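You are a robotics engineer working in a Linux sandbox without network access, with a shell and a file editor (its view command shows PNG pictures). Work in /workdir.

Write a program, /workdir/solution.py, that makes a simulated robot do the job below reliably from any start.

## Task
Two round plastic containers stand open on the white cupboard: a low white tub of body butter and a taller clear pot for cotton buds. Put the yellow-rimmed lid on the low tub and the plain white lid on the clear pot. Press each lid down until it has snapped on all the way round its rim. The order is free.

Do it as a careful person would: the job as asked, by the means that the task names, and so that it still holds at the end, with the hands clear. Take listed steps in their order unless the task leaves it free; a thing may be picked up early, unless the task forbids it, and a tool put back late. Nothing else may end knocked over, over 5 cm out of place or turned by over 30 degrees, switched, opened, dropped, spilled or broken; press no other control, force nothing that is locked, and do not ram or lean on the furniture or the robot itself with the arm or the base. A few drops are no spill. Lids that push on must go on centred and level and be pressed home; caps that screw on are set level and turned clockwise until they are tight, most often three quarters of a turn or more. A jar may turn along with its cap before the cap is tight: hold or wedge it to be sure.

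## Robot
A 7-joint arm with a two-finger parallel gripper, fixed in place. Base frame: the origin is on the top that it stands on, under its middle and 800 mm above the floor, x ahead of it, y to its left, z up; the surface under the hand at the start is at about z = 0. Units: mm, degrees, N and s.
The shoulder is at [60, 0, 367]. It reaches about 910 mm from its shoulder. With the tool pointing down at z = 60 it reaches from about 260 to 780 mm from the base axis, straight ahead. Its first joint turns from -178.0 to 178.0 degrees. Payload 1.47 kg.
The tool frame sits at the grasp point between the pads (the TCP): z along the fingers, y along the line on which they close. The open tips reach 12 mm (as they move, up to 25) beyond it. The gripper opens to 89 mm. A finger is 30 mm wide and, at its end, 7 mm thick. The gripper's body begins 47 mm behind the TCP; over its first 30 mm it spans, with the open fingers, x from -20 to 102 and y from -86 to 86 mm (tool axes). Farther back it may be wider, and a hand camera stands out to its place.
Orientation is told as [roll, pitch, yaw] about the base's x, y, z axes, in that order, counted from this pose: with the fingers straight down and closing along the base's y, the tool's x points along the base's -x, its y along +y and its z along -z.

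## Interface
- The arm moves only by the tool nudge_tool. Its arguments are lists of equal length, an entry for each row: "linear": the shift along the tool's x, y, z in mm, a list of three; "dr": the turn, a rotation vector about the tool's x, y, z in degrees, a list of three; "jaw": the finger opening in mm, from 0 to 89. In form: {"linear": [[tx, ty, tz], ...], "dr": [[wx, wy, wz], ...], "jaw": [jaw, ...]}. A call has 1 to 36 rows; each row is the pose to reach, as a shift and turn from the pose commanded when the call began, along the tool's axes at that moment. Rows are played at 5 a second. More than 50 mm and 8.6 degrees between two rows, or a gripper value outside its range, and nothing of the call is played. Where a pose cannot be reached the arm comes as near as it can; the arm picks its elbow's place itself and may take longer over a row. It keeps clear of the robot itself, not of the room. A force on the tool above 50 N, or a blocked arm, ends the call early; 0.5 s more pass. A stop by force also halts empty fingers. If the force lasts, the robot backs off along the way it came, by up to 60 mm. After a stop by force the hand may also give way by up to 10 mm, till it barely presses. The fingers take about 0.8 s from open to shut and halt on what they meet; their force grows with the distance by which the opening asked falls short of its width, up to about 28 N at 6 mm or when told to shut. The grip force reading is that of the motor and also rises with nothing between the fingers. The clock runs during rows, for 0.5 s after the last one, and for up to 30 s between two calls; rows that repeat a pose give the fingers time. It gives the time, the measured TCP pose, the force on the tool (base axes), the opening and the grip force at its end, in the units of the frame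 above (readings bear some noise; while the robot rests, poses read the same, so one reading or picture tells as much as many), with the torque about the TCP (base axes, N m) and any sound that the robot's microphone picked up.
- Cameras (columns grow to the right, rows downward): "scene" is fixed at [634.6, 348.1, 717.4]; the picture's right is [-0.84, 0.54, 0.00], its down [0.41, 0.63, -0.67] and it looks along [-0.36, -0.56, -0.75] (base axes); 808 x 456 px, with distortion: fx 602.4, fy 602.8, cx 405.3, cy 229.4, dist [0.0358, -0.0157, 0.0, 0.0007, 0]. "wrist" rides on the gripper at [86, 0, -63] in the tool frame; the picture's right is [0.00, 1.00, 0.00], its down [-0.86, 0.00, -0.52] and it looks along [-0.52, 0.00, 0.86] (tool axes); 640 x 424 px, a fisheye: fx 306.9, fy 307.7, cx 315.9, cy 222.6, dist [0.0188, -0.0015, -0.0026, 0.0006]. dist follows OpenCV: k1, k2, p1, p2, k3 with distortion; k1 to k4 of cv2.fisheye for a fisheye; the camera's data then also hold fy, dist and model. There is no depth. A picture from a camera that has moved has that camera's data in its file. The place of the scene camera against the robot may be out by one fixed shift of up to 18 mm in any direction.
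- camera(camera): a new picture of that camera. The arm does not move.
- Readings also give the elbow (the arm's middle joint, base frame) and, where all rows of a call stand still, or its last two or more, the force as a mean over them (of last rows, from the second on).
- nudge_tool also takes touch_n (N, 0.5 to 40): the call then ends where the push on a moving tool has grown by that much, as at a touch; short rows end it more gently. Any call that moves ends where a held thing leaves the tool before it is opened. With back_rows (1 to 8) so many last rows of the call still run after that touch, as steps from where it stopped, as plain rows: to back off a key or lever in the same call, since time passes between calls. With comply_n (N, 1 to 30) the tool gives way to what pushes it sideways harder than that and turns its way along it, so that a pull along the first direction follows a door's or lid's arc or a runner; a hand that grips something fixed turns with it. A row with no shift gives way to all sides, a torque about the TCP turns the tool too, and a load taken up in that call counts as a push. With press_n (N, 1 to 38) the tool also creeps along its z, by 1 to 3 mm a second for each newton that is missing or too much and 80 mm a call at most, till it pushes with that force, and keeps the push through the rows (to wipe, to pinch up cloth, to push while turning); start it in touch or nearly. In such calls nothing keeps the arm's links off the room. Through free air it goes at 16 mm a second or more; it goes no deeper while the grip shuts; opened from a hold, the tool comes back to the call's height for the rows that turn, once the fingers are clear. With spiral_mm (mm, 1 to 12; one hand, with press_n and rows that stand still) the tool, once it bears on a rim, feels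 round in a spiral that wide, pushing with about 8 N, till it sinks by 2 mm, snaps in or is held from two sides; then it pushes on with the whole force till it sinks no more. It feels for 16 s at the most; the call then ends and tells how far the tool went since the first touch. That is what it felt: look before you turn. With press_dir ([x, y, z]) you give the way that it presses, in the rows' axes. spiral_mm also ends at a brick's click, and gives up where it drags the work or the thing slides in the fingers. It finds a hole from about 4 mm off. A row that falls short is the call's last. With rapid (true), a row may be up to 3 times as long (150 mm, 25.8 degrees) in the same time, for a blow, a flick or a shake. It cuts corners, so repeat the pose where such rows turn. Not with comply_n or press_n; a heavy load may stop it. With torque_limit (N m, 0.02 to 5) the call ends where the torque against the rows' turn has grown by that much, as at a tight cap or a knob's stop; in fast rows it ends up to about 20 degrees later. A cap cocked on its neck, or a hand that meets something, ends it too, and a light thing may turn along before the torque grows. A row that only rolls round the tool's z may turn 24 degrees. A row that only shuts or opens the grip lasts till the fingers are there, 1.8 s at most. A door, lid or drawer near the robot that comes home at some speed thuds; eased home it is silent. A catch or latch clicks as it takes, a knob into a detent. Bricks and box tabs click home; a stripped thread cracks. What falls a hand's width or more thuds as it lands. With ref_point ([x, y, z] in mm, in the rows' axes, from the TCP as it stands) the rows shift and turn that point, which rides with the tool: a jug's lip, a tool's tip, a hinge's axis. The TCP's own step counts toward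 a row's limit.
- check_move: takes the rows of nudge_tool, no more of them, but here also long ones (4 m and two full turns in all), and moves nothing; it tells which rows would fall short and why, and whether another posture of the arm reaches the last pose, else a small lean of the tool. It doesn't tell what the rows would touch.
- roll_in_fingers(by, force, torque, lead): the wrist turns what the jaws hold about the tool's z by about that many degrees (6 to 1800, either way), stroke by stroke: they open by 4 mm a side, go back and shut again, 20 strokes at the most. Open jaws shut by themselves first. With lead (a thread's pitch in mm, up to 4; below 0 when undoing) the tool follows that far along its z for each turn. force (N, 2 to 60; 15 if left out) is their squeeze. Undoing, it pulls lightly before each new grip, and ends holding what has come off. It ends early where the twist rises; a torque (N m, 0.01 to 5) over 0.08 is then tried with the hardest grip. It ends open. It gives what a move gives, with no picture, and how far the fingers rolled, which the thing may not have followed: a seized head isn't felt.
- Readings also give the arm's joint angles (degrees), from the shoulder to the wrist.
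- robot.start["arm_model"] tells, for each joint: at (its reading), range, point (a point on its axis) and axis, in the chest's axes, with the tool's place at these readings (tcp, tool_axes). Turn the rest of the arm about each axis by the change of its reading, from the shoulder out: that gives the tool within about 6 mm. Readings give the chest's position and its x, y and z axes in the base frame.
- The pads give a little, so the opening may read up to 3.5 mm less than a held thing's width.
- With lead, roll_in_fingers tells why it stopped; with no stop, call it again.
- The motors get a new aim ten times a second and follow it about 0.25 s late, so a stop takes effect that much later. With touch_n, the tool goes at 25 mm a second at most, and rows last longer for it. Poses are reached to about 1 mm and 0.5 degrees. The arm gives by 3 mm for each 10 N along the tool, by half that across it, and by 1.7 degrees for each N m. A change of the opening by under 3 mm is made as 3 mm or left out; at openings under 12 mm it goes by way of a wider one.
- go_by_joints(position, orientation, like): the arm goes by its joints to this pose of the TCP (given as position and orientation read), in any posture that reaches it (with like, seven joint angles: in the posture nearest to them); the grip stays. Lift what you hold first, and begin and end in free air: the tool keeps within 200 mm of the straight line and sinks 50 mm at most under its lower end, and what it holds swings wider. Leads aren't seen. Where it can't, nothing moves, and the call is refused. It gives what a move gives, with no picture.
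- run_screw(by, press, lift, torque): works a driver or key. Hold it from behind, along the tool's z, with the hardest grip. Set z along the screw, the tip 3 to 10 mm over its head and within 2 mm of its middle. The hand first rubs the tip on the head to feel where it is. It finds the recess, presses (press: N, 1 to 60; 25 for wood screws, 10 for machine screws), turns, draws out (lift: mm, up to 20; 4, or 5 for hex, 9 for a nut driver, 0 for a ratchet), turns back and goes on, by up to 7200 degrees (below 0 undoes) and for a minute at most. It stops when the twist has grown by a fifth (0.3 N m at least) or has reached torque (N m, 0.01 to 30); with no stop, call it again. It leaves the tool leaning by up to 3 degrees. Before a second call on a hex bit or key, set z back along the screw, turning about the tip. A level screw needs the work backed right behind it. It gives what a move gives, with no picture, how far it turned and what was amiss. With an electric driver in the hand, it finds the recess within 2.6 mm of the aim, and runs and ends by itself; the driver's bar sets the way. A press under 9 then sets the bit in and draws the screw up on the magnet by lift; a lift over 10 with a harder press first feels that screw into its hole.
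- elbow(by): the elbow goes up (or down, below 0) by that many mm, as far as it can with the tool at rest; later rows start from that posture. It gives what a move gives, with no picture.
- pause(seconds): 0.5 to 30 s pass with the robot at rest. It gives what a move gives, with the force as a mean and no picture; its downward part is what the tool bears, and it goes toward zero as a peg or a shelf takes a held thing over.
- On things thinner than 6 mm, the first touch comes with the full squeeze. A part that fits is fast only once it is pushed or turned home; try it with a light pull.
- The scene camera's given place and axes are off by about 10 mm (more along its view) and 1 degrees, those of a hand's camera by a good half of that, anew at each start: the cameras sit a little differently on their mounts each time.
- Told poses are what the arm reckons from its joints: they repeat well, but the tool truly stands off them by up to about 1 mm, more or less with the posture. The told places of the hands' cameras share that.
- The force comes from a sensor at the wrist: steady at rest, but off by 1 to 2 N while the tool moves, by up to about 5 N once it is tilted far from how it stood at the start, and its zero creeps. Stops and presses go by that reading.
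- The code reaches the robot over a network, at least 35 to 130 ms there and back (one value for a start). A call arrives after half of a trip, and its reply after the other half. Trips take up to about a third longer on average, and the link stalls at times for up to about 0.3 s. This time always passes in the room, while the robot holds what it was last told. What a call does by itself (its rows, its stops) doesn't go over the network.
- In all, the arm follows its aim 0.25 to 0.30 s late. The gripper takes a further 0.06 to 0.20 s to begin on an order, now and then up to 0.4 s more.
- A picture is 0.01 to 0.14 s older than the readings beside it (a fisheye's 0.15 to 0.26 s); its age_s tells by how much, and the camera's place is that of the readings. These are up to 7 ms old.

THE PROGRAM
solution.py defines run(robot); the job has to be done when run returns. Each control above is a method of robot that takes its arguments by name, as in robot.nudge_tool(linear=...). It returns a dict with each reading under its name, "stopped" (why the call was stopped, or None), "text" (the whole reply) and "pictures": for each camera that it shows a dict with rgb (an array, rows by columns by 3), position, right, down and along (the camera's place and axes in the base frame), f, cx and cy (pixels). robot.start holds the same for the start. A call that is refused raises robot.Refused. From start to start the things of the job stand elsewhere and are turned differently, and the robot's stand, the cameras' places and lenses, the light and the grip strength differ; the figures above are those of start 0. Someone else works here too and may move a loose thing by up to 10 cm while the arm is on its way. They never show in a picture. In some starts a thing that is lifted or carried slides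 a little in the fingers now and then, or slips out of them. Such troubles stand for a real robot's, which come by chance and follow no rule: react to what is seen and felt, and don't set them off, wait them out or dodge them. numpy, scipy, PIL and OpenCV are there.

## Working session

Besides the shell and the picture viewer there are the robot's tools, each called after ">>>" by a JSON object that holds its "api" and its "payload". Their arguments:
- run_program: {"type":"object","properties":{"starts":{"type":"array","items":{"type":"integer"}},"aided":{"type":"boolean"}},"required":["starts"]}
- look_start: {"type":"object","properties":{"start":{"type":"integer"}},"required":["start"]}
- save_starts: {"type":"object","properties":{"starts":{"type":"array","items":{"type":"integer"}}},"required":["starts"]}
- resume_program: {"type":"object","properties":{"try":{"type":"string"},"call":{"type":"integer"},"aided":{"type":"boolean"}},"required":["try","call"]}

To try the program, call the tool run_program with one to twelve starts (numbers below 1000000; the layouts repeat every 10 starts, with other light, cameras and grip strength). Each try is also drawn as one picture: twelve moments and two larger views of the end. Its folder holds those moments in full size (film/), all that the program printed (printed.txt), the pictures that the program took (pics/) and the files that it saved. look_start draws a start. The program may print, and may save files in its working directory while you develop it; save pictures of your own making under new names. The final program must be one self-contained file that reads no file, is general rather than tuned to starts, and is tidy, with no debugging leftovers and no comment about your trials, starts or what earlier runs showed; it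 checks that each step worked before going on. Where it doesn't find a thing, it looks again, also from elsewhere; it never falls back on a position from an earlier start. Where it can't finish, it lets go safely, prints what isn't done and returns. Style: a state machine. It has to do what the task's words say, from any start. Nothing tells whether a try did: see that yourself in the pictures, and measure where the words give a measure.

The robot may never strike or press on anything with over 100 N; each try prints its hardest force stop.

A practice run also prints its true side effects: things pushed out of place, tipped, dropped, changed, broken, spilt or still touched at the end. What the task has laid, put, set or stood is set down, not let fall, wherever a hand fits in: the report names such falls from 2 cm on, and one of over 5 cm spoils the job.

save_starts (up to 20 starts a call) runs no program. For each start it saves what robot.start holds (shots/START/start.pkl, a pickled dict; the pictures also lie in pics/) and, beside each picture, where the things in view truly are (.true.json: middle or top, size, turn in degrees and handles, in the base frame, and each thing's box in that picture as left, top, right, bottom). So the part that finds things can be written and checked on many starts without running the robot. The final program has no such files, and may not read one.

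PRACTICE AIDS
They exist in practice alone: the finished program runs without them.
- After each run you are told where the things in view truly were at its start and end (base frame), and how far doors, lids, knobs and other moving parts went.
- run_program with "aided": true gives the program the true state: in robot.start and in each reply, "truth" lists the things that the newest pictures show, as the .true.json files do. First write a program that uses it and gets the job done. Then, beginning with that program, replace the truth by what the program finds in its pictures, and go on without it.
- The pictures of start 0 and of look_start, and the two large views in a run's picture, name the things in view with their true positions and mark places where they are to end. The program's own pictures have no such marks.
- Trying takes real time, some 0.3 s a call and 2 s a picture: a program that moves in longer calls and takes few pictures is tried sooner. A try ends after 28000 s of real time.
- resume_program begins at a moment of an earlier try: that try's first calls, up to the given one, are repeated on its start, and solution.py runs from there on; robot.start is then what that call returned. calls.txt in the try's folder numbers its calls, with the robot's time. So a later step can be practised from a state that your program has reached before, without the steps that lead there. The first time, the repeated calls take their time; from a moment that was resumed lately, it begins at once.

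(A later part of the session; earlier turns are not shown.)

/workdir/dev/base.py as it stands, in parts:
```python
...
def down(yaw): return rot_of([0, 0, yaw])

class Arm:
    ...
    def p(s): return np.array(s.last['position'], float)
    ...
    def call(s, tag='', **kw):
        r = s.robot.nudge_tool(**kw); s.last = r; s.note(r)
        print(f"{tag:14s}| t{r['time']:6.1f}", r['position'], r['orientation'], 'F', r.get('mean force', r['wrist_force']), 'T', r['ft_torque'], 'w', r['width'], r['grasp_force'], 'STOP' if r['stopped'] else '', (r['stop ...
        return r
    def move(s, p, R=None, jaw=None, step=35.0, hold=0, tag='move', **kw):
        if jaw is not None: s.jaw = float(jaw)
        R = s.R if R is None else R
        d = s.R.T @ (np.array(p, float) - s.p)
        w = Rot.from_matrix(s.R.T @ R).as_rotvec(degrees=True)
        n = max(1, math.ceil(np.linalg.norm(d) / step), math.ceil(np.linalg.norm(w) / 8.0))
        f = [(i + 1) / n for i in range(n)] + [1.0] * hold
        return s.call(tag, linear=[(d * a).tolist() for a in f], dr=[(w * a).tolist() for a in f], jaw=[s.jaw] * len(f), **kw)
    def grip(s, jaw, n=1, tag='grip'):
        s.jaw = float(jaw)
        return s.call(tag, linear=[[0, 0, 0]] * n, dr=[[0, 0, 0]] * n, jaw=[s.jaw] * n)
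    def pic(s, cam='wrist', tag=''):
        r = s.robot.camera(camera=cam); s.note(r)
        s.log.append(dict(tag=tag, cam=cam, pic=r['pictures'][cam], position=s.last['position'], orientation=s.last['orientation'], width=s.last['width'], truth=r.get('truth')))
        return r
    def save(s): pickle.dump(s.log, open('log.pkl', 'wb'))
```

```bash
cd /workdir; sed -e "s/STOP stopped in row.*got\"/STOP/" -e "s/'size.*'tilt'/tilt/" runs/003_start0/printed.txt | grep -v '^up' | cut -c1-190
```

```text
move          | t   1.6 [381.8, -15.9, 220.1] [0.0, 0.2, 0.2] F [0.6, -0.3, 0.3] T [0.04, 0.07, 0.0] w 88.8 0.1   {}
move          | t   2.8 [400.5, -0.4, 220.3] [-0.1, 0.0, -0.3] F [0.38, 0.32, 0.25] T [-0.04, 0.04, 0.0] w 88.8 0.0   {}
move          | t   4.9 [400.2, 0.4, 49.3] [0.3, -0.3, 0.2] F [0.62, -0.04, -0.49] T [0.0, 0.05, 0.0] w 88.8 0.2   {}
move          | t   6.5 [399.4, -0.3, 18.9] [-0.1, 0.1, -0.3] F [0.17, 0.2, 0.09] T [-0.06, 0.06, 0.01] w 88.8 0.1   {}
grip          | t   7.7 [399.3, -0.3, 20.4] [-0.1, 0.1, -0.3] F [0.19, 0.15, 0.57] T [0.0, 0.03, 0.01] w 73.5 27.8   {}
move          | t  10.0 [400.1, 0.5, 199.0] [0.1, 0.2, 0.2] F [-0.48, 0.12, 0.12] T [0.01, -0.04, 0.01] w 73.5 27.7   {}
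move          | t  12.4 [579.8, -121.1, 201.1] [-0.1, 0.0, 0.2] F [0.47, -0.38, 0.18] T [0.07, -0.03, 0.0] w 73.5 28.0   {}
move          | t  14.1 [579.2, -121.1, 120.8] [-0.1, -0.1, -0.3] F [0.28, -0.06, 0.06] T [-0.01, 0.0, 0.01] w 73.5 27.9   {}
touch 0 6     | t  18.9 [579.4, -115.4, 111.7] [-0.1, 0.0, -0.3] F [0.2, 0.2, 0.6] T [-0.02, 0.05, 0.0] w 73.5 28.1 STOP}
[579.0, -121.0, 46.0] {'name': 'cotton bud pot cap', 'centre': [580.0, -116.0, 97.0], tilt: 0, 'foot_top_z': [91.0, 103.0]}
touch 0 4     | t  23.8 [579.4, -117.3, 111.9] [0.1, -0.2, 0.0] F [0.2, 0.3, 0.6] T [-0.04, 0.04, 0.01] w 73.5 27.9 STOP}
[579.0, -121.0, 46.0] {'name': 'cotton bud pot cap', 'centre': [580.0, -118.0, 97.0], tilt: 0, 'foot_top_z': [91.0, 104.0]}
touch 0 3     | t  28.6 [579.5, -117.7, 111.6] [-0.3, 0.1, 0.0] F [0.4, 0.0, 0.4] T [-0.01, 0.03, 0.0] w 73.5 27.8 STOP}
[579.0, -121.0, 46.0] {'name': 'cotton bud pot cap', 'centre': [580.0, -118.0, 97.0], tilt: 0, 'foot_top_z': [91.0, 103.0]}
touch 0 2     | t  33.5 [579.0, -119.1, 111.9] [0.2, 0.1, -0.1] F [0.1, 0.0, 0.2] T [0.0, 0.02, 0.0] w 73.5 27.6 STOP}
[579.0, -121.0, 46.0] {'name': 'cotton bud pot cap', 'centre': [580.0, -120.0, 97.0], tilt: 0, 'foot_top_z': [91.0, 104.0]}
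touch 0 -2    | t  38.4 [579.3, -123.3, 111.4] [0.2, 0.2, -0.1] F [0.0, -0.4, 0.7] T [0.08, -0.01, 0.0] w 73.5 27.3 STOP}
[579.0, -121.0, 46.0] {'name': 'cotton bud pot cap', 'centre': [580.0, -124.0, 97.0], tilt: 0, 'foot_top_z': [91.0, 103.0]}
touch 0 -3    | t  43.2 [579.7, -123.6, 111.8] [-0.2, 0.0, 0.1] F [0.3, 0.7, 0.5] T [-0.09, 0.06, 0.01] w 73.5 28.2 STOP}
[579.0, -121.0, 46.0] {'name': 'cotton bud pot cap', 'centre': [581.0, -124.0, 97.0], tilt: 0, 'foot_top_z': [91.0, 103.0]}
touch 0 -4    | t  48.1 [579.4, -125.3, 111.7] [-0.2, 0.1, -0.3] F [-0.6, -0.3, 0.3] T [0.04, -0.07, 0.01] w 73.5 28.0 STOP}
[580.0, -121.0, 46.0] {'name': 'cotton bud pot cap', 'centre': [580.0, -126.0, 97.0], tilt: 0, 'foot_top_z': [91.0, 103.0]}
touch 0 0     | t  53.1 [580.2, -121.3, 111.9] [-0.2, 0.1, 0.2] F [-0.3, -0.2, 0.4] T [0.02, -0.05, 0.01] w 73.5 27.8 STOP}
[580.0, -121.0, 46.0] {'name': 'cotton bud pot cap', 'centre': [581.0, -122.0, 97.0], tilt: 0, 'foot_top_z': [91.0, 103.0]}
press 4       | t  55.0 [580.6, -121.5, 111.8] [-0.2, 0.0, 0.2] F [-0.71, 0.14, 3.59] T [0.07, 0.05, 0.01] w 73.5 28.0   {}
press 7       | t  56.8 [580.7, -121.6, 111.7] [-0.1, 0.1, 0.2] F [-1.07, 0.35, 6.41] T [0.1, 0.06, 0.01] w 73.5 28.3   {}
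press 10      | t  58.6 [581.8, -121.8, 111.0] [0.3, 0.0, -0.3] F [-1.9, 0.96, 9.37] T [0.22, 0.08, 0.03] w 73.5 27.6   {}
press 13      | t  60.4 [582.5, -122.0, 110.6] [0.5, -0.2, -0.3] F [-1.68, 0.52, 12.24] T [0.39, 0.07, 0.02] w 73.5 27.3   {}
press 16      | t  62.2 [583.0, -122.2, 109.8] [0.6, -0.4, -0.3] F [-1.36, 0.26, 14.84] T [0.42, 0.03, 0.01] w 73.5 28.2   {}
press 19      | t  64.0 [583.2, -121.9, 105.9] [0.1, -0.5, -0.4] F [-1.42, 0.62, 16.67] T [0.12, -0.03, -0.02] w 73.5 27.8   {}
[581.0, -122.0, 45.0] {'name': 'cotton bud pot cap', 'centre': [584.0, -122.0, 93.0], tilt: 10, 'foot_top_z': [79.0, 106.0]}
grip          | t  65.7 [583.3, -122.0, 105.2] [0.1, -0.5, -0.4] F [-0.12, -0.17, 0.93] T [0.07, 0.02, 0.0] w 88.8 0.0   {}
move          | t  67.1 [577.0, -119.5, 142.3] [0.1, 0.5, 0.1] F [-0.21, 0.24, 0.48] T [-0.05, -0.03, 0.0] w 88.8 0.0   {}
[582.0, -122.0, 46.0] {'name': 'cotton bud pot cap', 'centre': [582.0, -122.0, 89.0], tilt: 0, 'foot_top_z': [83.0, 95.0]}
grip          | t  69.0 [577.1, -119.5, 142.1] [0.1, 0.5, 0.1] F [0.06, 0.12, 0.13] T [0.0, 0.04, 0.0] w 0.0 22.3   {}
move          | t  70.0 [582.3, -122.1, 127.0] [-0.2, 0.0, 0.1] F [0.1, -0.3, -0.1] T [0.05, 0.01, 0.0] w 0.0 22.0   {}
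touch 0       | t  72.1 [582.3, -122.0, 119.5] [-0.2, 0.0, 0.1] F [0.0, -0.3, 0.9] T [0.06, 0.01, 0.0] w 0.0 22.4 STOP}
press         | t  74.3 [585.5, -124.7, 117.5] [-0.3, -0.4, 0.0] F [-5.76, 3.78, 25.69] T [0.15, 0.33, 0.0] w 0.0 22.1   {'heard': 'snap'}
move          | t  75.1 [582.6, -122.7, 118.0] [-0.2, -0.4, 0.0] F [2.7, -2.1, 12.9] T [0.02, -0.08, 0.0] w 0.0 21.8   {}
move          | t  76.1 [589.8, -98.4, 118.6] [0.7, 0.9, 0.0] F [-0.2, 0.0, 0.7] T [-0.03, -0.03, -0.01] w 0.0 22.0   {}
touch 1       | t  77.4 [591.0, -98.1, 118.4] [0.7, 0.8, 0.0] F [0.3, -0.4, 0.6] T [0.01, 0.0, 0.0] w 0.0 22.6 STOP}
press         | t  79.6 [593.7, -100.0, 117.5] [0.2, 0.1, 0.2] F [-6.07, 3.69, 26.22] T [0.11, 0.18, 0.01] w 0.0 22.2   {}
move          | t  80.4 [593.7, -100.0, 117.8] [0.2, 0.2, 0.2] F [-1.2, 1.9, 15.4] T [0.05, 0.01, 0.01] w 0.0 21.7   {}
move          | t  81.4 [566.9, -100.1, 118.4] [-0.3, 0.4, -0.2] F [0.6, -0.5, 0.5] T [0.12, 0.03, 0.0] w 0.0 22.6   {}
touch 2       | t  82.5 [568.0, -101.0, 118.3] [-0.2, 0.4, -0.3] F [-0.5, 0.2, 0.5] T [0.03, -0.04, 0.0] w 0.0 21.9 STOP}
press         | t  84.8 [571.6, -103.1, 117.4] [-0.1, -0.3, -0.4] F [-4.91, 2.58, 26.22] T [0.12, 0.23, 0.0] w 0.0 22.0   {}
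move          | t  85.6 [569.5, -101.7, 117.7] [0.1, -0.3, -0.1] F [2.2, -2.1, 13.3] T [0.02, -0.11, -0.01] w 0.0 22.2   {}
move          | t  86.6 [554.2, -119.0, 118.5] [0.3, 0.8, 0.4] F [-0.1, -0.1, 0.0] T [0.02, 0.0, 0.0] w 0.0 22.0   {}
touch 3       | t  87.6 [554.3, -118.8, 118.2] [0.2, 0.8, 0.4] F [0.2, 0.4, 0.3] T [-0.01, 0.03, 0.0] w 0.0 21.7 STOP}
press         | t  89.8 [558.8, -121.9, 117.4] [0.1, 0.2, 0.3] F [-5.28, 3.52, 26.06] T [0.1, 0.16, 0.01] w 0.0 22.1   {}
move          | t  90.7 [557.8, -121.3, 118.0] [-0.1, -0.2, 0.2] F [3.3, -1.1, 14.1] T [0.09, -0.07, 0.0] w 0.0 21.9   {}
move          | t  91.7 [565.4, -140.8, 118.2] [-0.2, 0.6, -0.2] F [-0.4, 0.0, 2.0] T [0.04, -0.14, 0.01] w 0.0 22.4   {}
touch 4       | t  92.9 [566.0, -141.3, 118.1] [-0.2, 0.6, -0.3] F [-0.3, -0.2, 0.6] T [0.07, -0.02, 0.01] w 0.0 22.0 STOP}
press         | t  95.1 [570.2, -143.9, 117.4] [-0.4, 0.0, -0.4] F [-5.22, 3.1, 25.98] T [0.17, 0.15, 0.0] w 0.0 22.7   {}
move          | t  95.9 [569.5, -143.4, 117.8] [0.1, -0.2, -0.1] F [1.7, -2.8, 13.3] T [0.01, -0.11, -0.01] w 0.0 22.1   {}
move          | t  96.9 [590.0, -141.7, 123.0] [0.2, 1.0, 0.2] F [-4.3, 0.4, 10.9] T [0.01, 0.28, -0.02] w 0.0 22.3   {}
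touch 5       | t  98.0 [590.2, -141.8, 123.1] [0.2, 1.0, 0.2] F [0.1, -0.1, -0.4] T [0.02, 0.02, 0.0] w 0.0 21.6 STOP}
press         | t 100.2 [593.7, -144.7, 117.6] [0.0, 0.7, 0.2] F [-4.84, 3.1, 23.28] T [0.06, 0.34, 0.02] w 0.0 22.2   {}
move          | t 101.0 [592.2, -144.0, 117.7] [0.1, 0.1, 0.1] F [-2.3, -0.8, 14.9] T [-0.05, 0.07, 0.0] w 0.0 22.1   {}
move          | t 102.0 [604.7, -118.4, 118.2] [0.0, 0.1, 0.0] F [0.1, -0.6, 0.9] T [0.03, 0.02, 0.0] w 0.0 21.6   {}
touch 6       | t 103.3 [605.1, -118.5, 118.2] [0.1, 0.1, 0.0] F [-0.1, 0.1, 0.5] T [-0.03, 0.01, 0.01] w 0.0 22.3 STOP}
press         | t 105.5 [608.0, -119.9, 117.6] [0.0, -0.1, -0.1] F [-5.84, 3.64, 26.05] T [0.17, 0.43, -0.07] w 0.0 21.7   {}
move          | t 106.3 [606.8, -119.8, 117.7] [0.1, -0.5, 0.1] F [2.1, 2.3, 14.4] T [0.04, 0.05, -0.03] w 0.0 21.6   {}
move          | t 107.7 [577.6, -122.6, 162.3] [0.0, 0.5, -0.1] F [-0.53, -0.26, 0.2] T [0.04, 0.0, -0.01] w 88.8 0.0   {}
[585.0, -121.0, 46.0] {'name': 'cotton bud pot cap', 'centre': [585.0, -121.0, 88.0], tilt: 0, 'foot_top_z': [82.0, 94.0]}
move          | t 108.8 [578.7, -122.3, 219.7] [-0.1, 0.2, -0.1] F [-0.4, 0.0, -0.3] T [0.02, -0.05, 0.0] w 88.8 0.0   {}
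move          | t 111.0 [399.9, -149.9, 219.9] [0.0, 0.0, -0.1] F [-0.31, -0.28, 0.12] T [0.07, -0.01, 0.0] w 88.8 0.0   {}
move          | t 113.1 [399.5, -150.5, 49.8] [0.0, 0.0, -0.1] F [0.22, -0.26, -0.49] T [0.0, -0.02, 0.0] w 88.8 0.0   {}
move          | t 114.9 [400.1, -149.6, 19.2] [0.1, 0.0, 0.4] F [-0.24, -0.53, 0.03] T [0.07, -0.06, 0.01] w 88.8 0.1   {}
grip          | t 116.1 [400.1, -149.7, 19.3] [0.0, 0.0, 0.4] F [-0.35, -0.61, 0.38] T [0.09, -0.05, 0.01] w 72.0 28.0   {}
move          | t 118.4 [399.8, -150.3, 201.4] [0.1, 0.1, -0.1] F [-0.34, 0.08, 0.14] T [0.01, 0.04, 0.0] w 72.0 27.7   {}
move          | t 120.2 [288.3, -160.7, 199.0] [0.0, -0.1, -0.1] F [-0.51, -0.31, -0.36] T [0.04, -0.01, 0.0] w 72.0 27.5   {}
move          | t 123.4 [287.8, -161.4, 78.9] [0.0, -0.1, 0.1] F [0.21, -0.51, -0.23] T [0.05, 0.02, 0.0] w 72.0 27.8   {}
touch 0 6     | t 128.4 [288.4, -155.3, 68.6] [0.0, -0.1, 0.1] F [-0.3, -0.1, 0.8] T [0.02, -0.01, 0.0] w 72.0 27.4 STOP}
[288.0, -161.0, 25.0] {'name': 'lid', 'centre': [288.0, -155.0, 54.0], tilt: 0, 'foot_top_z': [49.0, 59.0]}
touch 0 4     | t 133.4 [288.1, -157.7, 68.5] [-0.3, 0.0, -0.2] F [0.2, -1.2, 0.8] T [0.08, -0.01, -0.01] w 72.0 28.2 STOP}
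[288.0, -161.0, 25.0] {'name': 'lid', 'centre': [288.0, -157.0, 54.0], tilt: 0, 'foot_top_z': [49.0, 59.0]}
touch 0 3     | t 138.5 [288.4, -158.1, 68.7] [-0.2, 0.0, 0.3] F [-0.4, -0.1, 0.2] T [0.01, -0.05, 0.01] w 72.0 28.1 STOP}
[288.0, -161.0, 25.0] {'name': 'lid', 'centre': [288.0, -158.0, 54.0], tilt: 0, 'foot_top_z': [49.0, 59.0]}
touch 0 2     | t 143.5 [288.2, -158.8, 68.5] [-0.2, 0.0, -0.2] F [-0.6, -0.5, 0.1] T [0.07, -0.04, 0.0] w 72.0 28.4 STOP}
[288.0, -162.0, 25.0] {'name': 'lid', 'centre': [288.0, -159.0, 54.0], tilt: 0, 'foot_top_z': [49.0, 59.0]}
touch 0 -2    | t 148.5 [287.6, -163.7, 68.4] [0.2, -0.3, -0.2] F [0.4, -0.5, 0.1] T [0.08, 0.06, 0.0] w 72.0 27.9 STOP}
[288.0, -162.0, 25.0] {'name': 'lid', 'centre': [288.0, -163.0, 54.0], tilt: 0, 'foot_top_z': [49.0, 59.0]}
touch 0 -3    | t 153.6 [288.3, -165.3, 68.9] [-0.2, 0.0, -0.2] F [-0.2, -0.1, 0.3] T [0.03, -0.04, -0.01] w 72.0 28.3 STOP}
[288.0, -161.0, 25.0] {'name': 'lid', 'centre': [288.0, -165.0, 54.0], tilt: 0, 'foot_top_z': [49.0, 59.0]}
touch 0 -4    | t 158.7 [288.0, -164.9, 68.7] [0.1, 0.4, -0.2] F [-0.2, -0.2, -0.1] T [0.05, -0.03, 0.0] w 72.0 27.6 STOP}
[288.0, -161.0, 25.0] {'name': 'lid', 'centre': [288.0, -164.0, 54.0], tilt: 0, 'foot_top_z': [49.0, 59.0]}
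touch 0 0     | t 163.9 [288.1, -160.7, 68.7] [-0.2, 0.0, -0.2] F [-0.3, 0.0, 0.5] T [-0.01, -0.01, 0.0] w 72.0 27.6 STOP}
[288.0, -162.0, 25.0] {'name': 'lid', 'centre': [288.0, -160.0, 54.0], tilt: 0, 'foot_top_z': [49.0, 59.0]}
press 4       | t 165.8 [288.3, -160.5, 64.4] [-0.2, 0.0, -0.2] F [-0.12, -0.26, 2.15] T [0.07, 0.06, 0.0] w 72.0 27.9   {}
press 7       | t 167.6 [288.5, -160.6, 64.3] [-0.2, 0.0, -0.2] F [-1.33, 0.67, 7.38] T [0.09, 0.09, 0.0] w 72.0 28.1   {}
press 10      | t 169.4 [288.4, -160.6, 63.0] [-0.2, -0.1, -0.2] F [-0.95, 0.46, 8.0] T [0.14, 0.02, 0.01] w 72.0 27.7   {'heard': 'snap'}
press 13      | t 171.2 [288.9, -161.0, 63.0] [-0.2, -0.1, -0.2] F [-2.06, 1.24, 12.39] T [0.18, 0.06, 0.01] w 72.0 27.2   {}
press 16      | t 173.0 [288.9, -161.1, 62.9] [-0.2, -0.1, -0.2] F [-2.41, 1.71, 15.71] T [0.17, 0.07, 0.01] w 72.0 28.0   {}
press 19      | t 174.8 [289.0, -161.2, 62.9] [-0.2, -0.2, -0.2] F [-3.14, 2.35, 18.86] T [0.14, 0.02, 0.02] w 72.0 28.1   {}
[289.0, -161.0, 25.0] {'name': 'lid', 'centre': [289.0, -161.0, 48.0], tilt: 0, 'foot_top_z': [43.0, 53.0]}
grip          | t 176.9 [289.0, -161.0, 63.0] [-0.2, 0.0, -0.2] F [0.1, -0.18, -0.36] T [0.03, 0.05, 0.0] w 88.8 0.0   {}
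move          | t 178.3 [287.1, -161.5, 102.9] [0.0, 0.3, 0.3] F [-0.13, 0.08, -0.28] T [0.0, -0.02, 0.0] w 88.8 0.0   {}
[289.0, -161.0, 25.0] {'name': 'lid', 'centre': [289.0, -161.0, 48.0], tilt: 0, 'foot_top_z': [44.0, 53.0]}
grip          | t 180.1 [287.2, -161.5, 102.8] [0.0, 0.3, 0.3] F [0.09, -0.21, -0.4] T [0.08, 0.03, 0.0] w 0.0 20.7   {}
move          | t 181.1 [288.9, -161.3, 84.7] [0.2, -0.4, -0.2] F [-0.2, -0.1, -0.6] T [0.02, -0.03, 0.0] w 0.0 19.9   {}
touch 0       | t 183.1 [289.0, -161.5, 77.7] [-0.1, -0.3, -0.2] F [-0.1, -0.2, 0.7] T [0.04, -0.01, 0.0] w 0.0 21.9 STOP}
press         | t 185.3 [290.5, -162.8, 77.1] [-0.1, -0.4, -0.2] F [-5.23, 3.53, 28.86] T [0.12, 0.2, -0.02] w 0.0 21.7   {}
move          | t 186.1 [289.8, -161.4, 77.5] [-0.1, -0.3, 0.3] F [1.5, -1.9, 7.7] T [0.01, 0.07, 0.0] w 0.0 21.8   {}
move          | t 187.1 [298.2, -138.6, 81.7] [0.4, 0.6, -0.3] F [-0.1, -0.2, -0.8] T [0.04, -0.01, 0.0] w 0.0 20.6   {}
touch 1       | t 188.7 [299.6, -138.9, 77.9] [0.4, 0.5, -0.2] F [-0.5, -0.4, -0.1] T [0.05, 0.01, 0.0] w 0.0 22.3 STOP}
press         | t 190.9 [304.0, -141.1, 76.8] [-0.3, 0.1, -0.3] F [-3.52, 0.84, 28.34] T [0.03, 0.22, -0.02] w 0.0 22.5   {}
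move          | t 191.7 [298.8, -139.1, 77.4] [0.2, 0.0, 0.2] F [0.4, -0.2, 7.5] T [0.04, -0.04, 0.0] w 0.0 21.5   {}
move          | t 192.7 [274.9, -138.9, 81.8] [0.4, 0.3, 0.2] F [0.2, -0.1, -0.6] T [0.02, 0.04, 0.0] w 0.0 21.1   {}
touch 2       | t 194.3 [276.0, -139.7, 77.9] [0.0, 0.2, 0.2] F [0.1, -0.4, -0.2] T [0.07, 0.02, 0.0] w 0.0 22.3 STOP}
press         | t 196.5 [278.3, -141.3, 76.9] [0.0, -0.2, 0.1] F [-4.04, 2.82, 29.72] T [0.04, 0.2, -0.02] w 0.0 22.2   {}
move          | t 197.3 [276.4, -139.8, 77.5] [-0.1, -0.1, 0.2] F [2.0, -0.7, 4.7] T [0.02, 0.05, 0.02] w 0.0 22.4   {}
move          | t 198.3 [262.6, -159.6, 82.8] [0.1, 0.3, -0.3] F [-0.1, -0.1, -0.2] T [0.02, -0.02, 0.01] w 0.0 20.5   {}
touch 3       | t 200.1 [264.0, -160.5, 77.5] [0.1, 0.3, -0.3] F [-0.3, -0.6, 0.0] T [0.07, -0.06, -0.01] w 0.0 22.2 STOP}
press         | t 202.3 [266.4, -162.0, 76.8] [0.0, -0.1, -0.2] F [-4.38, 2.53, 29.79] T [0.12, 0.1, 0.02] w 0.0 22.3   {}
move          | t 203.1 [263.1, -160.2, 77.5] [0.0, 0.1, -0.3] F [0.6, -1.0, 4.3] T [0.02, -0.02, -0.01] w 0.0 22.0   {}
move          | t 204.1 [275.9, -180.2, 83.7] [0.0, 0.1, 0.1] F [0.0, -0.1, -0.1] T [0.02, 0.01, -0.01] w 0.0 20.8   {}
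touch 4       | t 205.8 [276.8, -181.5, 77.7] [0.0, 0.1, 0.2] F [-0.1, -0.7, 0.2] T [0.07, -0.03, 0.0] w 0.0 22.0 STOP}
press         | t 208.1 [279.1, -183.4, 77.0] [-0.1, -0.1, 0.1] F [-4.25, 2.44, 29.18] T [0.09, 0.19, 0.02] w 0.0 21.8   {}
move          | t 209.0 [276.2, -180.5, 77.6] [0.0, 0.1, 0.2] F [-0.3, -0.2, 6.1] T [0.01, 0.03, 0.01] w 0.0 22.2   {}
move          | t 210.0 [299.7, -180.6, 83.1] [0.1, 0.3, 0.1] F [0.3, -0.2, 0.0] T [0.03, 0.05, 0.01] w 0.0 20.9   {}
touch 5       | t 211.8 [300.6, -181.6, 77.7] [0.1, 0.3, 0.1] F [-0.2, 0.1, 0.4] T [-0.01, 0.0, 0.0] w 0.0 21.9 STOP}
press         | t 214.0 [302.8, -184.8, 77.1] [-0.2, 0.4, 0.1] F [-3.68, -0.13, 28.76] T [0.09, 0.5, 0.01] w 0.0 22.3   {}
move          | t 214.8 [299.9, -179.7, 77.3] [-0.2, -0.4, 0.1] F [-1.2, -0.7, 8.8] T [-0.02, 0.04, 0.02] w 0.0 21.7   {}
move          | t 215.8 [311.2, -159.7, 82.5] [0.5, 0.2, -0.2] F [0.1, -0.7, 0.0] T [0.1, 0.03, 0.0] w 0.0 20.6   {}
touch 6       | t 217.6 [312.4, -160.4, 77.7] [0.3, -0.2, -0.3] F [0.5, -0.8, 0.4] T [0.08, 0.05, 0.01] w 0.0 22.3 STOP}
press         | t 219.8 [315.1, -162.2, 76.9] [0.2, 0.4, -0.2] F [-3.38, 2.74, 29.43] T [0.15, 0.6, -0.05] w 0.0 22.1   {}
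move          | t 220.6 [311.9, -160.0, 77.6] [0.1, -0.6, -0.1] F [1.6, -0.9, 5.1] T [0.02, 0.06, 0.0] w 0.0 21.8   {}
move          | t 222.0 [286.5, -160.6, 127.5] [-0.2, 0.0, 0.2] F [-0.31, -0.04, 0.03] T [0.05, 0.04, 0.01] w 88.8 0.0   {}
[280.0, -151.0, 25.0] {'name': 'lid', 'centre': [280.0, -151.0, 48.0], tilt: 0, 'foot_top_z': [44.0, 53.0]}
```

```bash
cd /workdir; grep '^up' runs/003_start0/printed.txt | cut -c1-70 | head -20
cat > dev/e3.py <<'E'
def run(robot):
    a = Arm(robot)
    def tr(jar, lid):
        a.pic(); t = a.truth[lid]; print('   TRUTH', a.truth[jar]['centre'], a.truth[jar]['tilt'], t['centre'], t['tilt'], t['foot_top_z'])
    for lid, jar, H in (('cotton bud pot cap', 'cotton bud pot', 91), ('lid', 'body butter jar', 49)):
        R = down(0)
        a.move([a.p[0], a.p[1], 220], R, jaw=89)
        L = np.array(a.truth[lid]['centre'])
        a.move([L[0], L[1], 220], R, hold=2); a.pic()
        L = np.array(a.truth[lid]['centre'])
        a.move([L[0], L[1], 50], R, hold=2)
        a.move([L[0], L[1], 20.5], R, hold=2, step=10)
        a.grip(60); a.pic()
        a.move([L[0], L[1], 200], R, hold=2)
        J = np.array(a.truth[jar]['centre'])
        a.move([J[0], J[1], 200], R, hold=2); a.pic()
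        J = np.array(a.truth[jar]['centre'])
        a.move([J[0], J[1], H + 26], R, hold=2)
        for k in range(6):
            a.move([J[0], J[1], H + 26], R, hold=1, tag='fine')
        for k in range(3):
            a.call('still', linear=[[0,0,0]]*2, dr=[[0,0,0]]*2, jaw=[60]*2)
        for k in range(5):
            a.call('dz', linear=[[0,0,0.5]]*2, dr=[[0,0,0]]*2, jaw=[60]*2)
        for k in range(5):
            a.call('dy', linear=[[0,0.3,0]]*2, dr=[[0,0,0]]*2, jaw=[60]*2)
        for dx, dy in ((0, 2.5), (-2.5, 0), (2, -2)):
            a.move([J[0] + dx, J[1] + dy, H + 26], R, hold=3, tag='up')
            a.move([J[0] + dx, J[1] + dy, H + 26], R, hold=2, tag='up')
            a.move([J[0] + dx, J[1] + dy, H + 6], R, step=1.0, touch_n=2.5, tag=f'touch {dx} {dy}')
            tr(jar, lid)
            r = a.call('spiral', linear=[[0,0,0]]*4, dr=[[0,0,0]]*4, jaw=[60]*4, press_n=6, spiral_mm=5)
            tr(jar, lid)
            if r.get('heard'): break
            a.call('back', linear=[[0,0,-8],[0,0,-16]], dr=[[0,0,0]]*2, jaw=[60]*2)
            tr(jar, lid)
            J = np.array(a.truth[jar]['centre'])
        a.grip(89)
        a.call('back', linear=[[0,0,-20],[0,0,-60]], dr=[[0,0,0]]*2, jaw=[89]*2)
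        tr(jar, lid)
    a.save()
E
cat dev/base.py dev/e3.py > solution.py
```

```text
up            | t  15.5 [578.5, -114.9, 117.6] [-0.1, -0.1, 0.2] F [0.
up            | t  16.7 [579.9, -114.7, 116.5] [-0.1, -0.1, 0.2] F [-0
up            | t  20.4 [578.7, -116.3, 117.0] [0.2, 0.4, 0.2] F [0.03
up            | t  21.6 [579.4, -116.9, 116.9] [-0.1, 0.0, 0.2] F [-0.
up            | t  25.3 [578.5, -118.1, 117.1] [0.1, -0.2, 0.0] F [0.4
up            | t  26.5 [579.2, -117.6, 117.1] [-0.3, 0.1, 0.0] F [0.2
up            | t  30.1 [578.6, -119.7, 117.0] [0.1, -0.2, 0.0] F [-0.
up            | t  31.4 [579.5, -118.9, 116.9] [0.4, 0.2, 0.0] F [-0.2
up            | t  35.0 [578.9, -122.8, 117.2] [-0.1, -0.2, -0.1] F [-
up            | t  36.2 [578.9, -122.8, 117.2] [-0.1, -0.2, -0.1] F [-
up            | t  39.9 [577.9, -123.8, 117.0] [-0.2, 0.0, 0.1] F [0.0
up            | t  41.1 [580.0, -123.5, 116.8] [-0.2, 0.0, 0.1] F [0.2
up            | t  44.7 [578.8, -125.5, 116.7] [0.2, -0.2, 0.2] F [0.2
up            | t  45.9 [579.5, -124.8, 116.7] [0.1, 0.5, -0.3] F [-0.
up            | t  49.6 [578.9, -120.9, 117.0] [0.2, -0.2, 0.2] F [-0.
up            | t  50.8 [580.5, -120.6, 117.2] [-0.2, 0.1, 0.2] F [-0.
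up            | t 124.8 [287.7, -155.0, 75.0] [0.0, -0.1, 0.0] F [-0.2
up            | t 126.0 [287.7, -155.0, 75.0] [0.0, -0.1, 0.0] F [-0.3
up            | t 129.9 [288.2, -156.3, 75.2] [0.3, 0.3, 0.1] F [-0.2,
up            | t 131.1 [288.3, -157.4, 75.1] [-0.4, 0.2, 0.1] F [0.01
```

>>> {"api": "run_program", "payload": {"starts": [0], "aided": true}}

```text
start 0: the program ran to its end; ended at 207 s after 114 calls; force stops 0; side effects: none; picture: runs/004_start0/film.png
truly, at the start (base frame, mm): body butter jar middle [288.0, -161.0, 25.0], turned 89.0 degrees; cotton bud pot middle [579.0, -121.0, 46.0], turned -78.0 degrees; cotton bud pot cap middle [400.0, 0.0, 6.0], turned -180.0 degrees; cotton bud middle [562.0, -106.0, 40.0], turned -132.0 degrees; cotton bud middle [556.0, -119.0, 40.0], turned -96.0 degrees; lid middle [400.0, -150.0, 5.0], turned -180.0 degrees; cotton bud middle [574.0, -99.0, 40.0], turned -168.0 degrees; cotton bud middle [559.0, -133.0, 40.0], turned -60.0 degrees; cotton bud middle [588.0, -100.0, 40.0], turned 156.0 degrees; cotton bud middle [570.0, -142.0, 40.0], turned -24.0 degrees; cotton bud middle [599.0, -109.0, 40.0], turned 120.0 degrees; cotton bud middle [584.0, -143.0, 40.0], turned 12.0 degrees; cotton bud middle [602.0, -123.0, 40.0], turned 84.0 degrees; cotton bud middle [596.0, -136.0, 40.0], turned 48.0 degrees
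truly, at the end (base frame, mm): body butter jar middle [272.0, -157.0, 25.0], turned 86.0 degrees; cotton bud pot middle [568.0, -124.0, 46.0], turned -73.0 degrees; lid middle [274.0, -159.0, 52.0], turned -180.0 degrees; cotton bud middle [546.0, -125.0, 39.0], turned -91.0 degrees; cotton bud middle [550.0, -138.0, 39.0], turned -55.0 degrees; cotton bud pot cap middle [568.0, -124.0, 89.0], turned 180.0 degrees; cotton bud middle [553.0, -108.0, 39.0], turned -127.0 degrees; cotton bud middle [563.0, -146.0, 39.0], turned -19.0 degrees; cotton bud middle [565.0, -102.0, 39.0], turned -163.0 degrees; cotton bud middle [575.0, -146.0, 39.0], turned 17.0 degrees; cotton bud middle [573.0, -102.0, 39.0], turned 162.0 degrees; cotton bud middle [585.0, -140.0, 39.0], turned 53.0 degrees; cotton bud middle [585.0, -109.0, 39.0], turned 126.0 degrees; cotton bud middle [591.0, -122.0, 39.0], turned 89.0 degrees
truly, parts that move: left cupboard door turns from 0 (shut) to 108 (open) degrees: 0 at the start, 0 to 0 on the way, 0 at the end; oil warmer switch turns from -12 (shut) to 12 (open) degrees: -12 at the start, -12 to -12 on the way, -12 at the end
           | t 160.1 [282.1, -158.3, 75.2] [0.0, 0.1, -0.2] F [0.35, 0.04, -0.35] T [0.0, 0.04, 0.0] w 72.0 27.9   {}
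up            | t 161.2 [281.2, -158.0, 75.1] [0.0, 0.1, 0.3] F [0.24, -0.09, -0.26] T [0.07, 0.07, 0.0] w 72.0 28.0   {}
touch -2.5 0  | t 163.3 [281.7, -158.2, 70.6] [0.0, 0.1, 0.3] F [-0.4, -0.4, 0.1] T [0.06, -0.03, -0.01] w 72.0 27.8 STOP stopped in row 7: the force on the tool changed by as much a {'stopped in row 7': "the force on the tool changed by as much as was asked; the commanded pose now lies on the row's line, as far along as the tool got"}
   TRUTH [284.0, -158.0, 25.0] 0 [281.0, -158.0, 54.0] 1 [49.0, 59.0]
spiral        | t 180.6 [278.3, -161.2, 65.9] [-0.2, -0.1, 0.3] F [-0.17, -0.16, 5.44] T [-0.04, 0.01, 0.01] w 72.0 28.0   {'the tool went since the first touch': [-4.2, -2.2, -4.5]}
   TRUTH [278.0, -161.0, 25.0] 0 [278.0, -161.0, 49.0] 0 [44.0, 54.0]
back          | t 181.8 [277.1, -160.2, 79.8] [0.0, 0.1, 0.3] F [-0.3, -0.5, -0.5] T [0.08, -0.04, -0.01] w 72.0 28.0   {}
   TRUTH [277.0, -160.0, 25.0] 0 [277.0, -160.0, 63.0] 1 [58.0, 69.0]
up            | t 183.3 [279.6, -162.8, 75.2] [0.0, 0.1, -0.2] F [-0.22, -0.4, -0.23] T [0.07, -0.01, 0.0] w 72.0 28.2   {}
up            | t 184.5 [279.1, -161.6, 75.0] [0.0, 0.1, -0.2] F [-0.26, -0.14, -0.24] T [0.03, -0.01, 0.0] w 72.0 27.9   {}
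touch 2 -2    | t 186.7 [279.3, -162.2, 70.0] [0.0, 0.1, 0.0] F [0.6, -0.5, 0.0] T [0.07, 0.07, -0.01] w 72.0 28.3 STOP stopped in row 8: the force on the tool changed by as much a {'stopped in row 8': "the force on the tool changed by as much as was asked; the commanded pose now lies on the row's line, as far along as the tool got"}
   TRUTH [277.0, -160.0, 25.0] 0 [279.0, -162.0, 54.0] 1 [48.0, 59.0]
spiral        | t 203.8 [274.3, -160.0, 69.4] [0.3, -0.1, 0.1] F [-0.06, -0.29, 5.63] T [0.22, 0.08, 0.04] w 72.0 28.1   {'the tool went since the first touch': [-5.0, 2.2, -0.2]}
   TRUTH [272.0, -158.0, 25.0] 0 [274.0, -160.0, 53.0] 2 [47.0, 59.0]
back          | t 204.9 [273.5, -159.7, 82.9] [0.2, 0.0, 0.1] F [-0.2, -0.5, -0.1] T [0.08, -0.02, 0.0] w 72.0 27.6   {}
   TRUTH [272.0, -157.0, 25.0] 0 [273.0, -159.0, 66.0] 2 [60.0, 73.0]
grip          | t 206.2 [273.5, -159.7, 82.9] [0.2, 0.0, 0.1] F [-0.14, -0.45, -0.19] T [0.08, 0.0, 0.0] w 88.8 0.0   {}
back          | t 207.2 [273.5, -159.2, 143.2] [0.0, -0.1, 0.0] F [0.0, -0.3, 0.0] T [0.05, 0.0, 0.01] w 88.8 0.1   {}
   TRUTH [272.0, -157.0, 25.0] 0 [274.0, -159.0, 52.0] 6 [42.0, 62.0]
```

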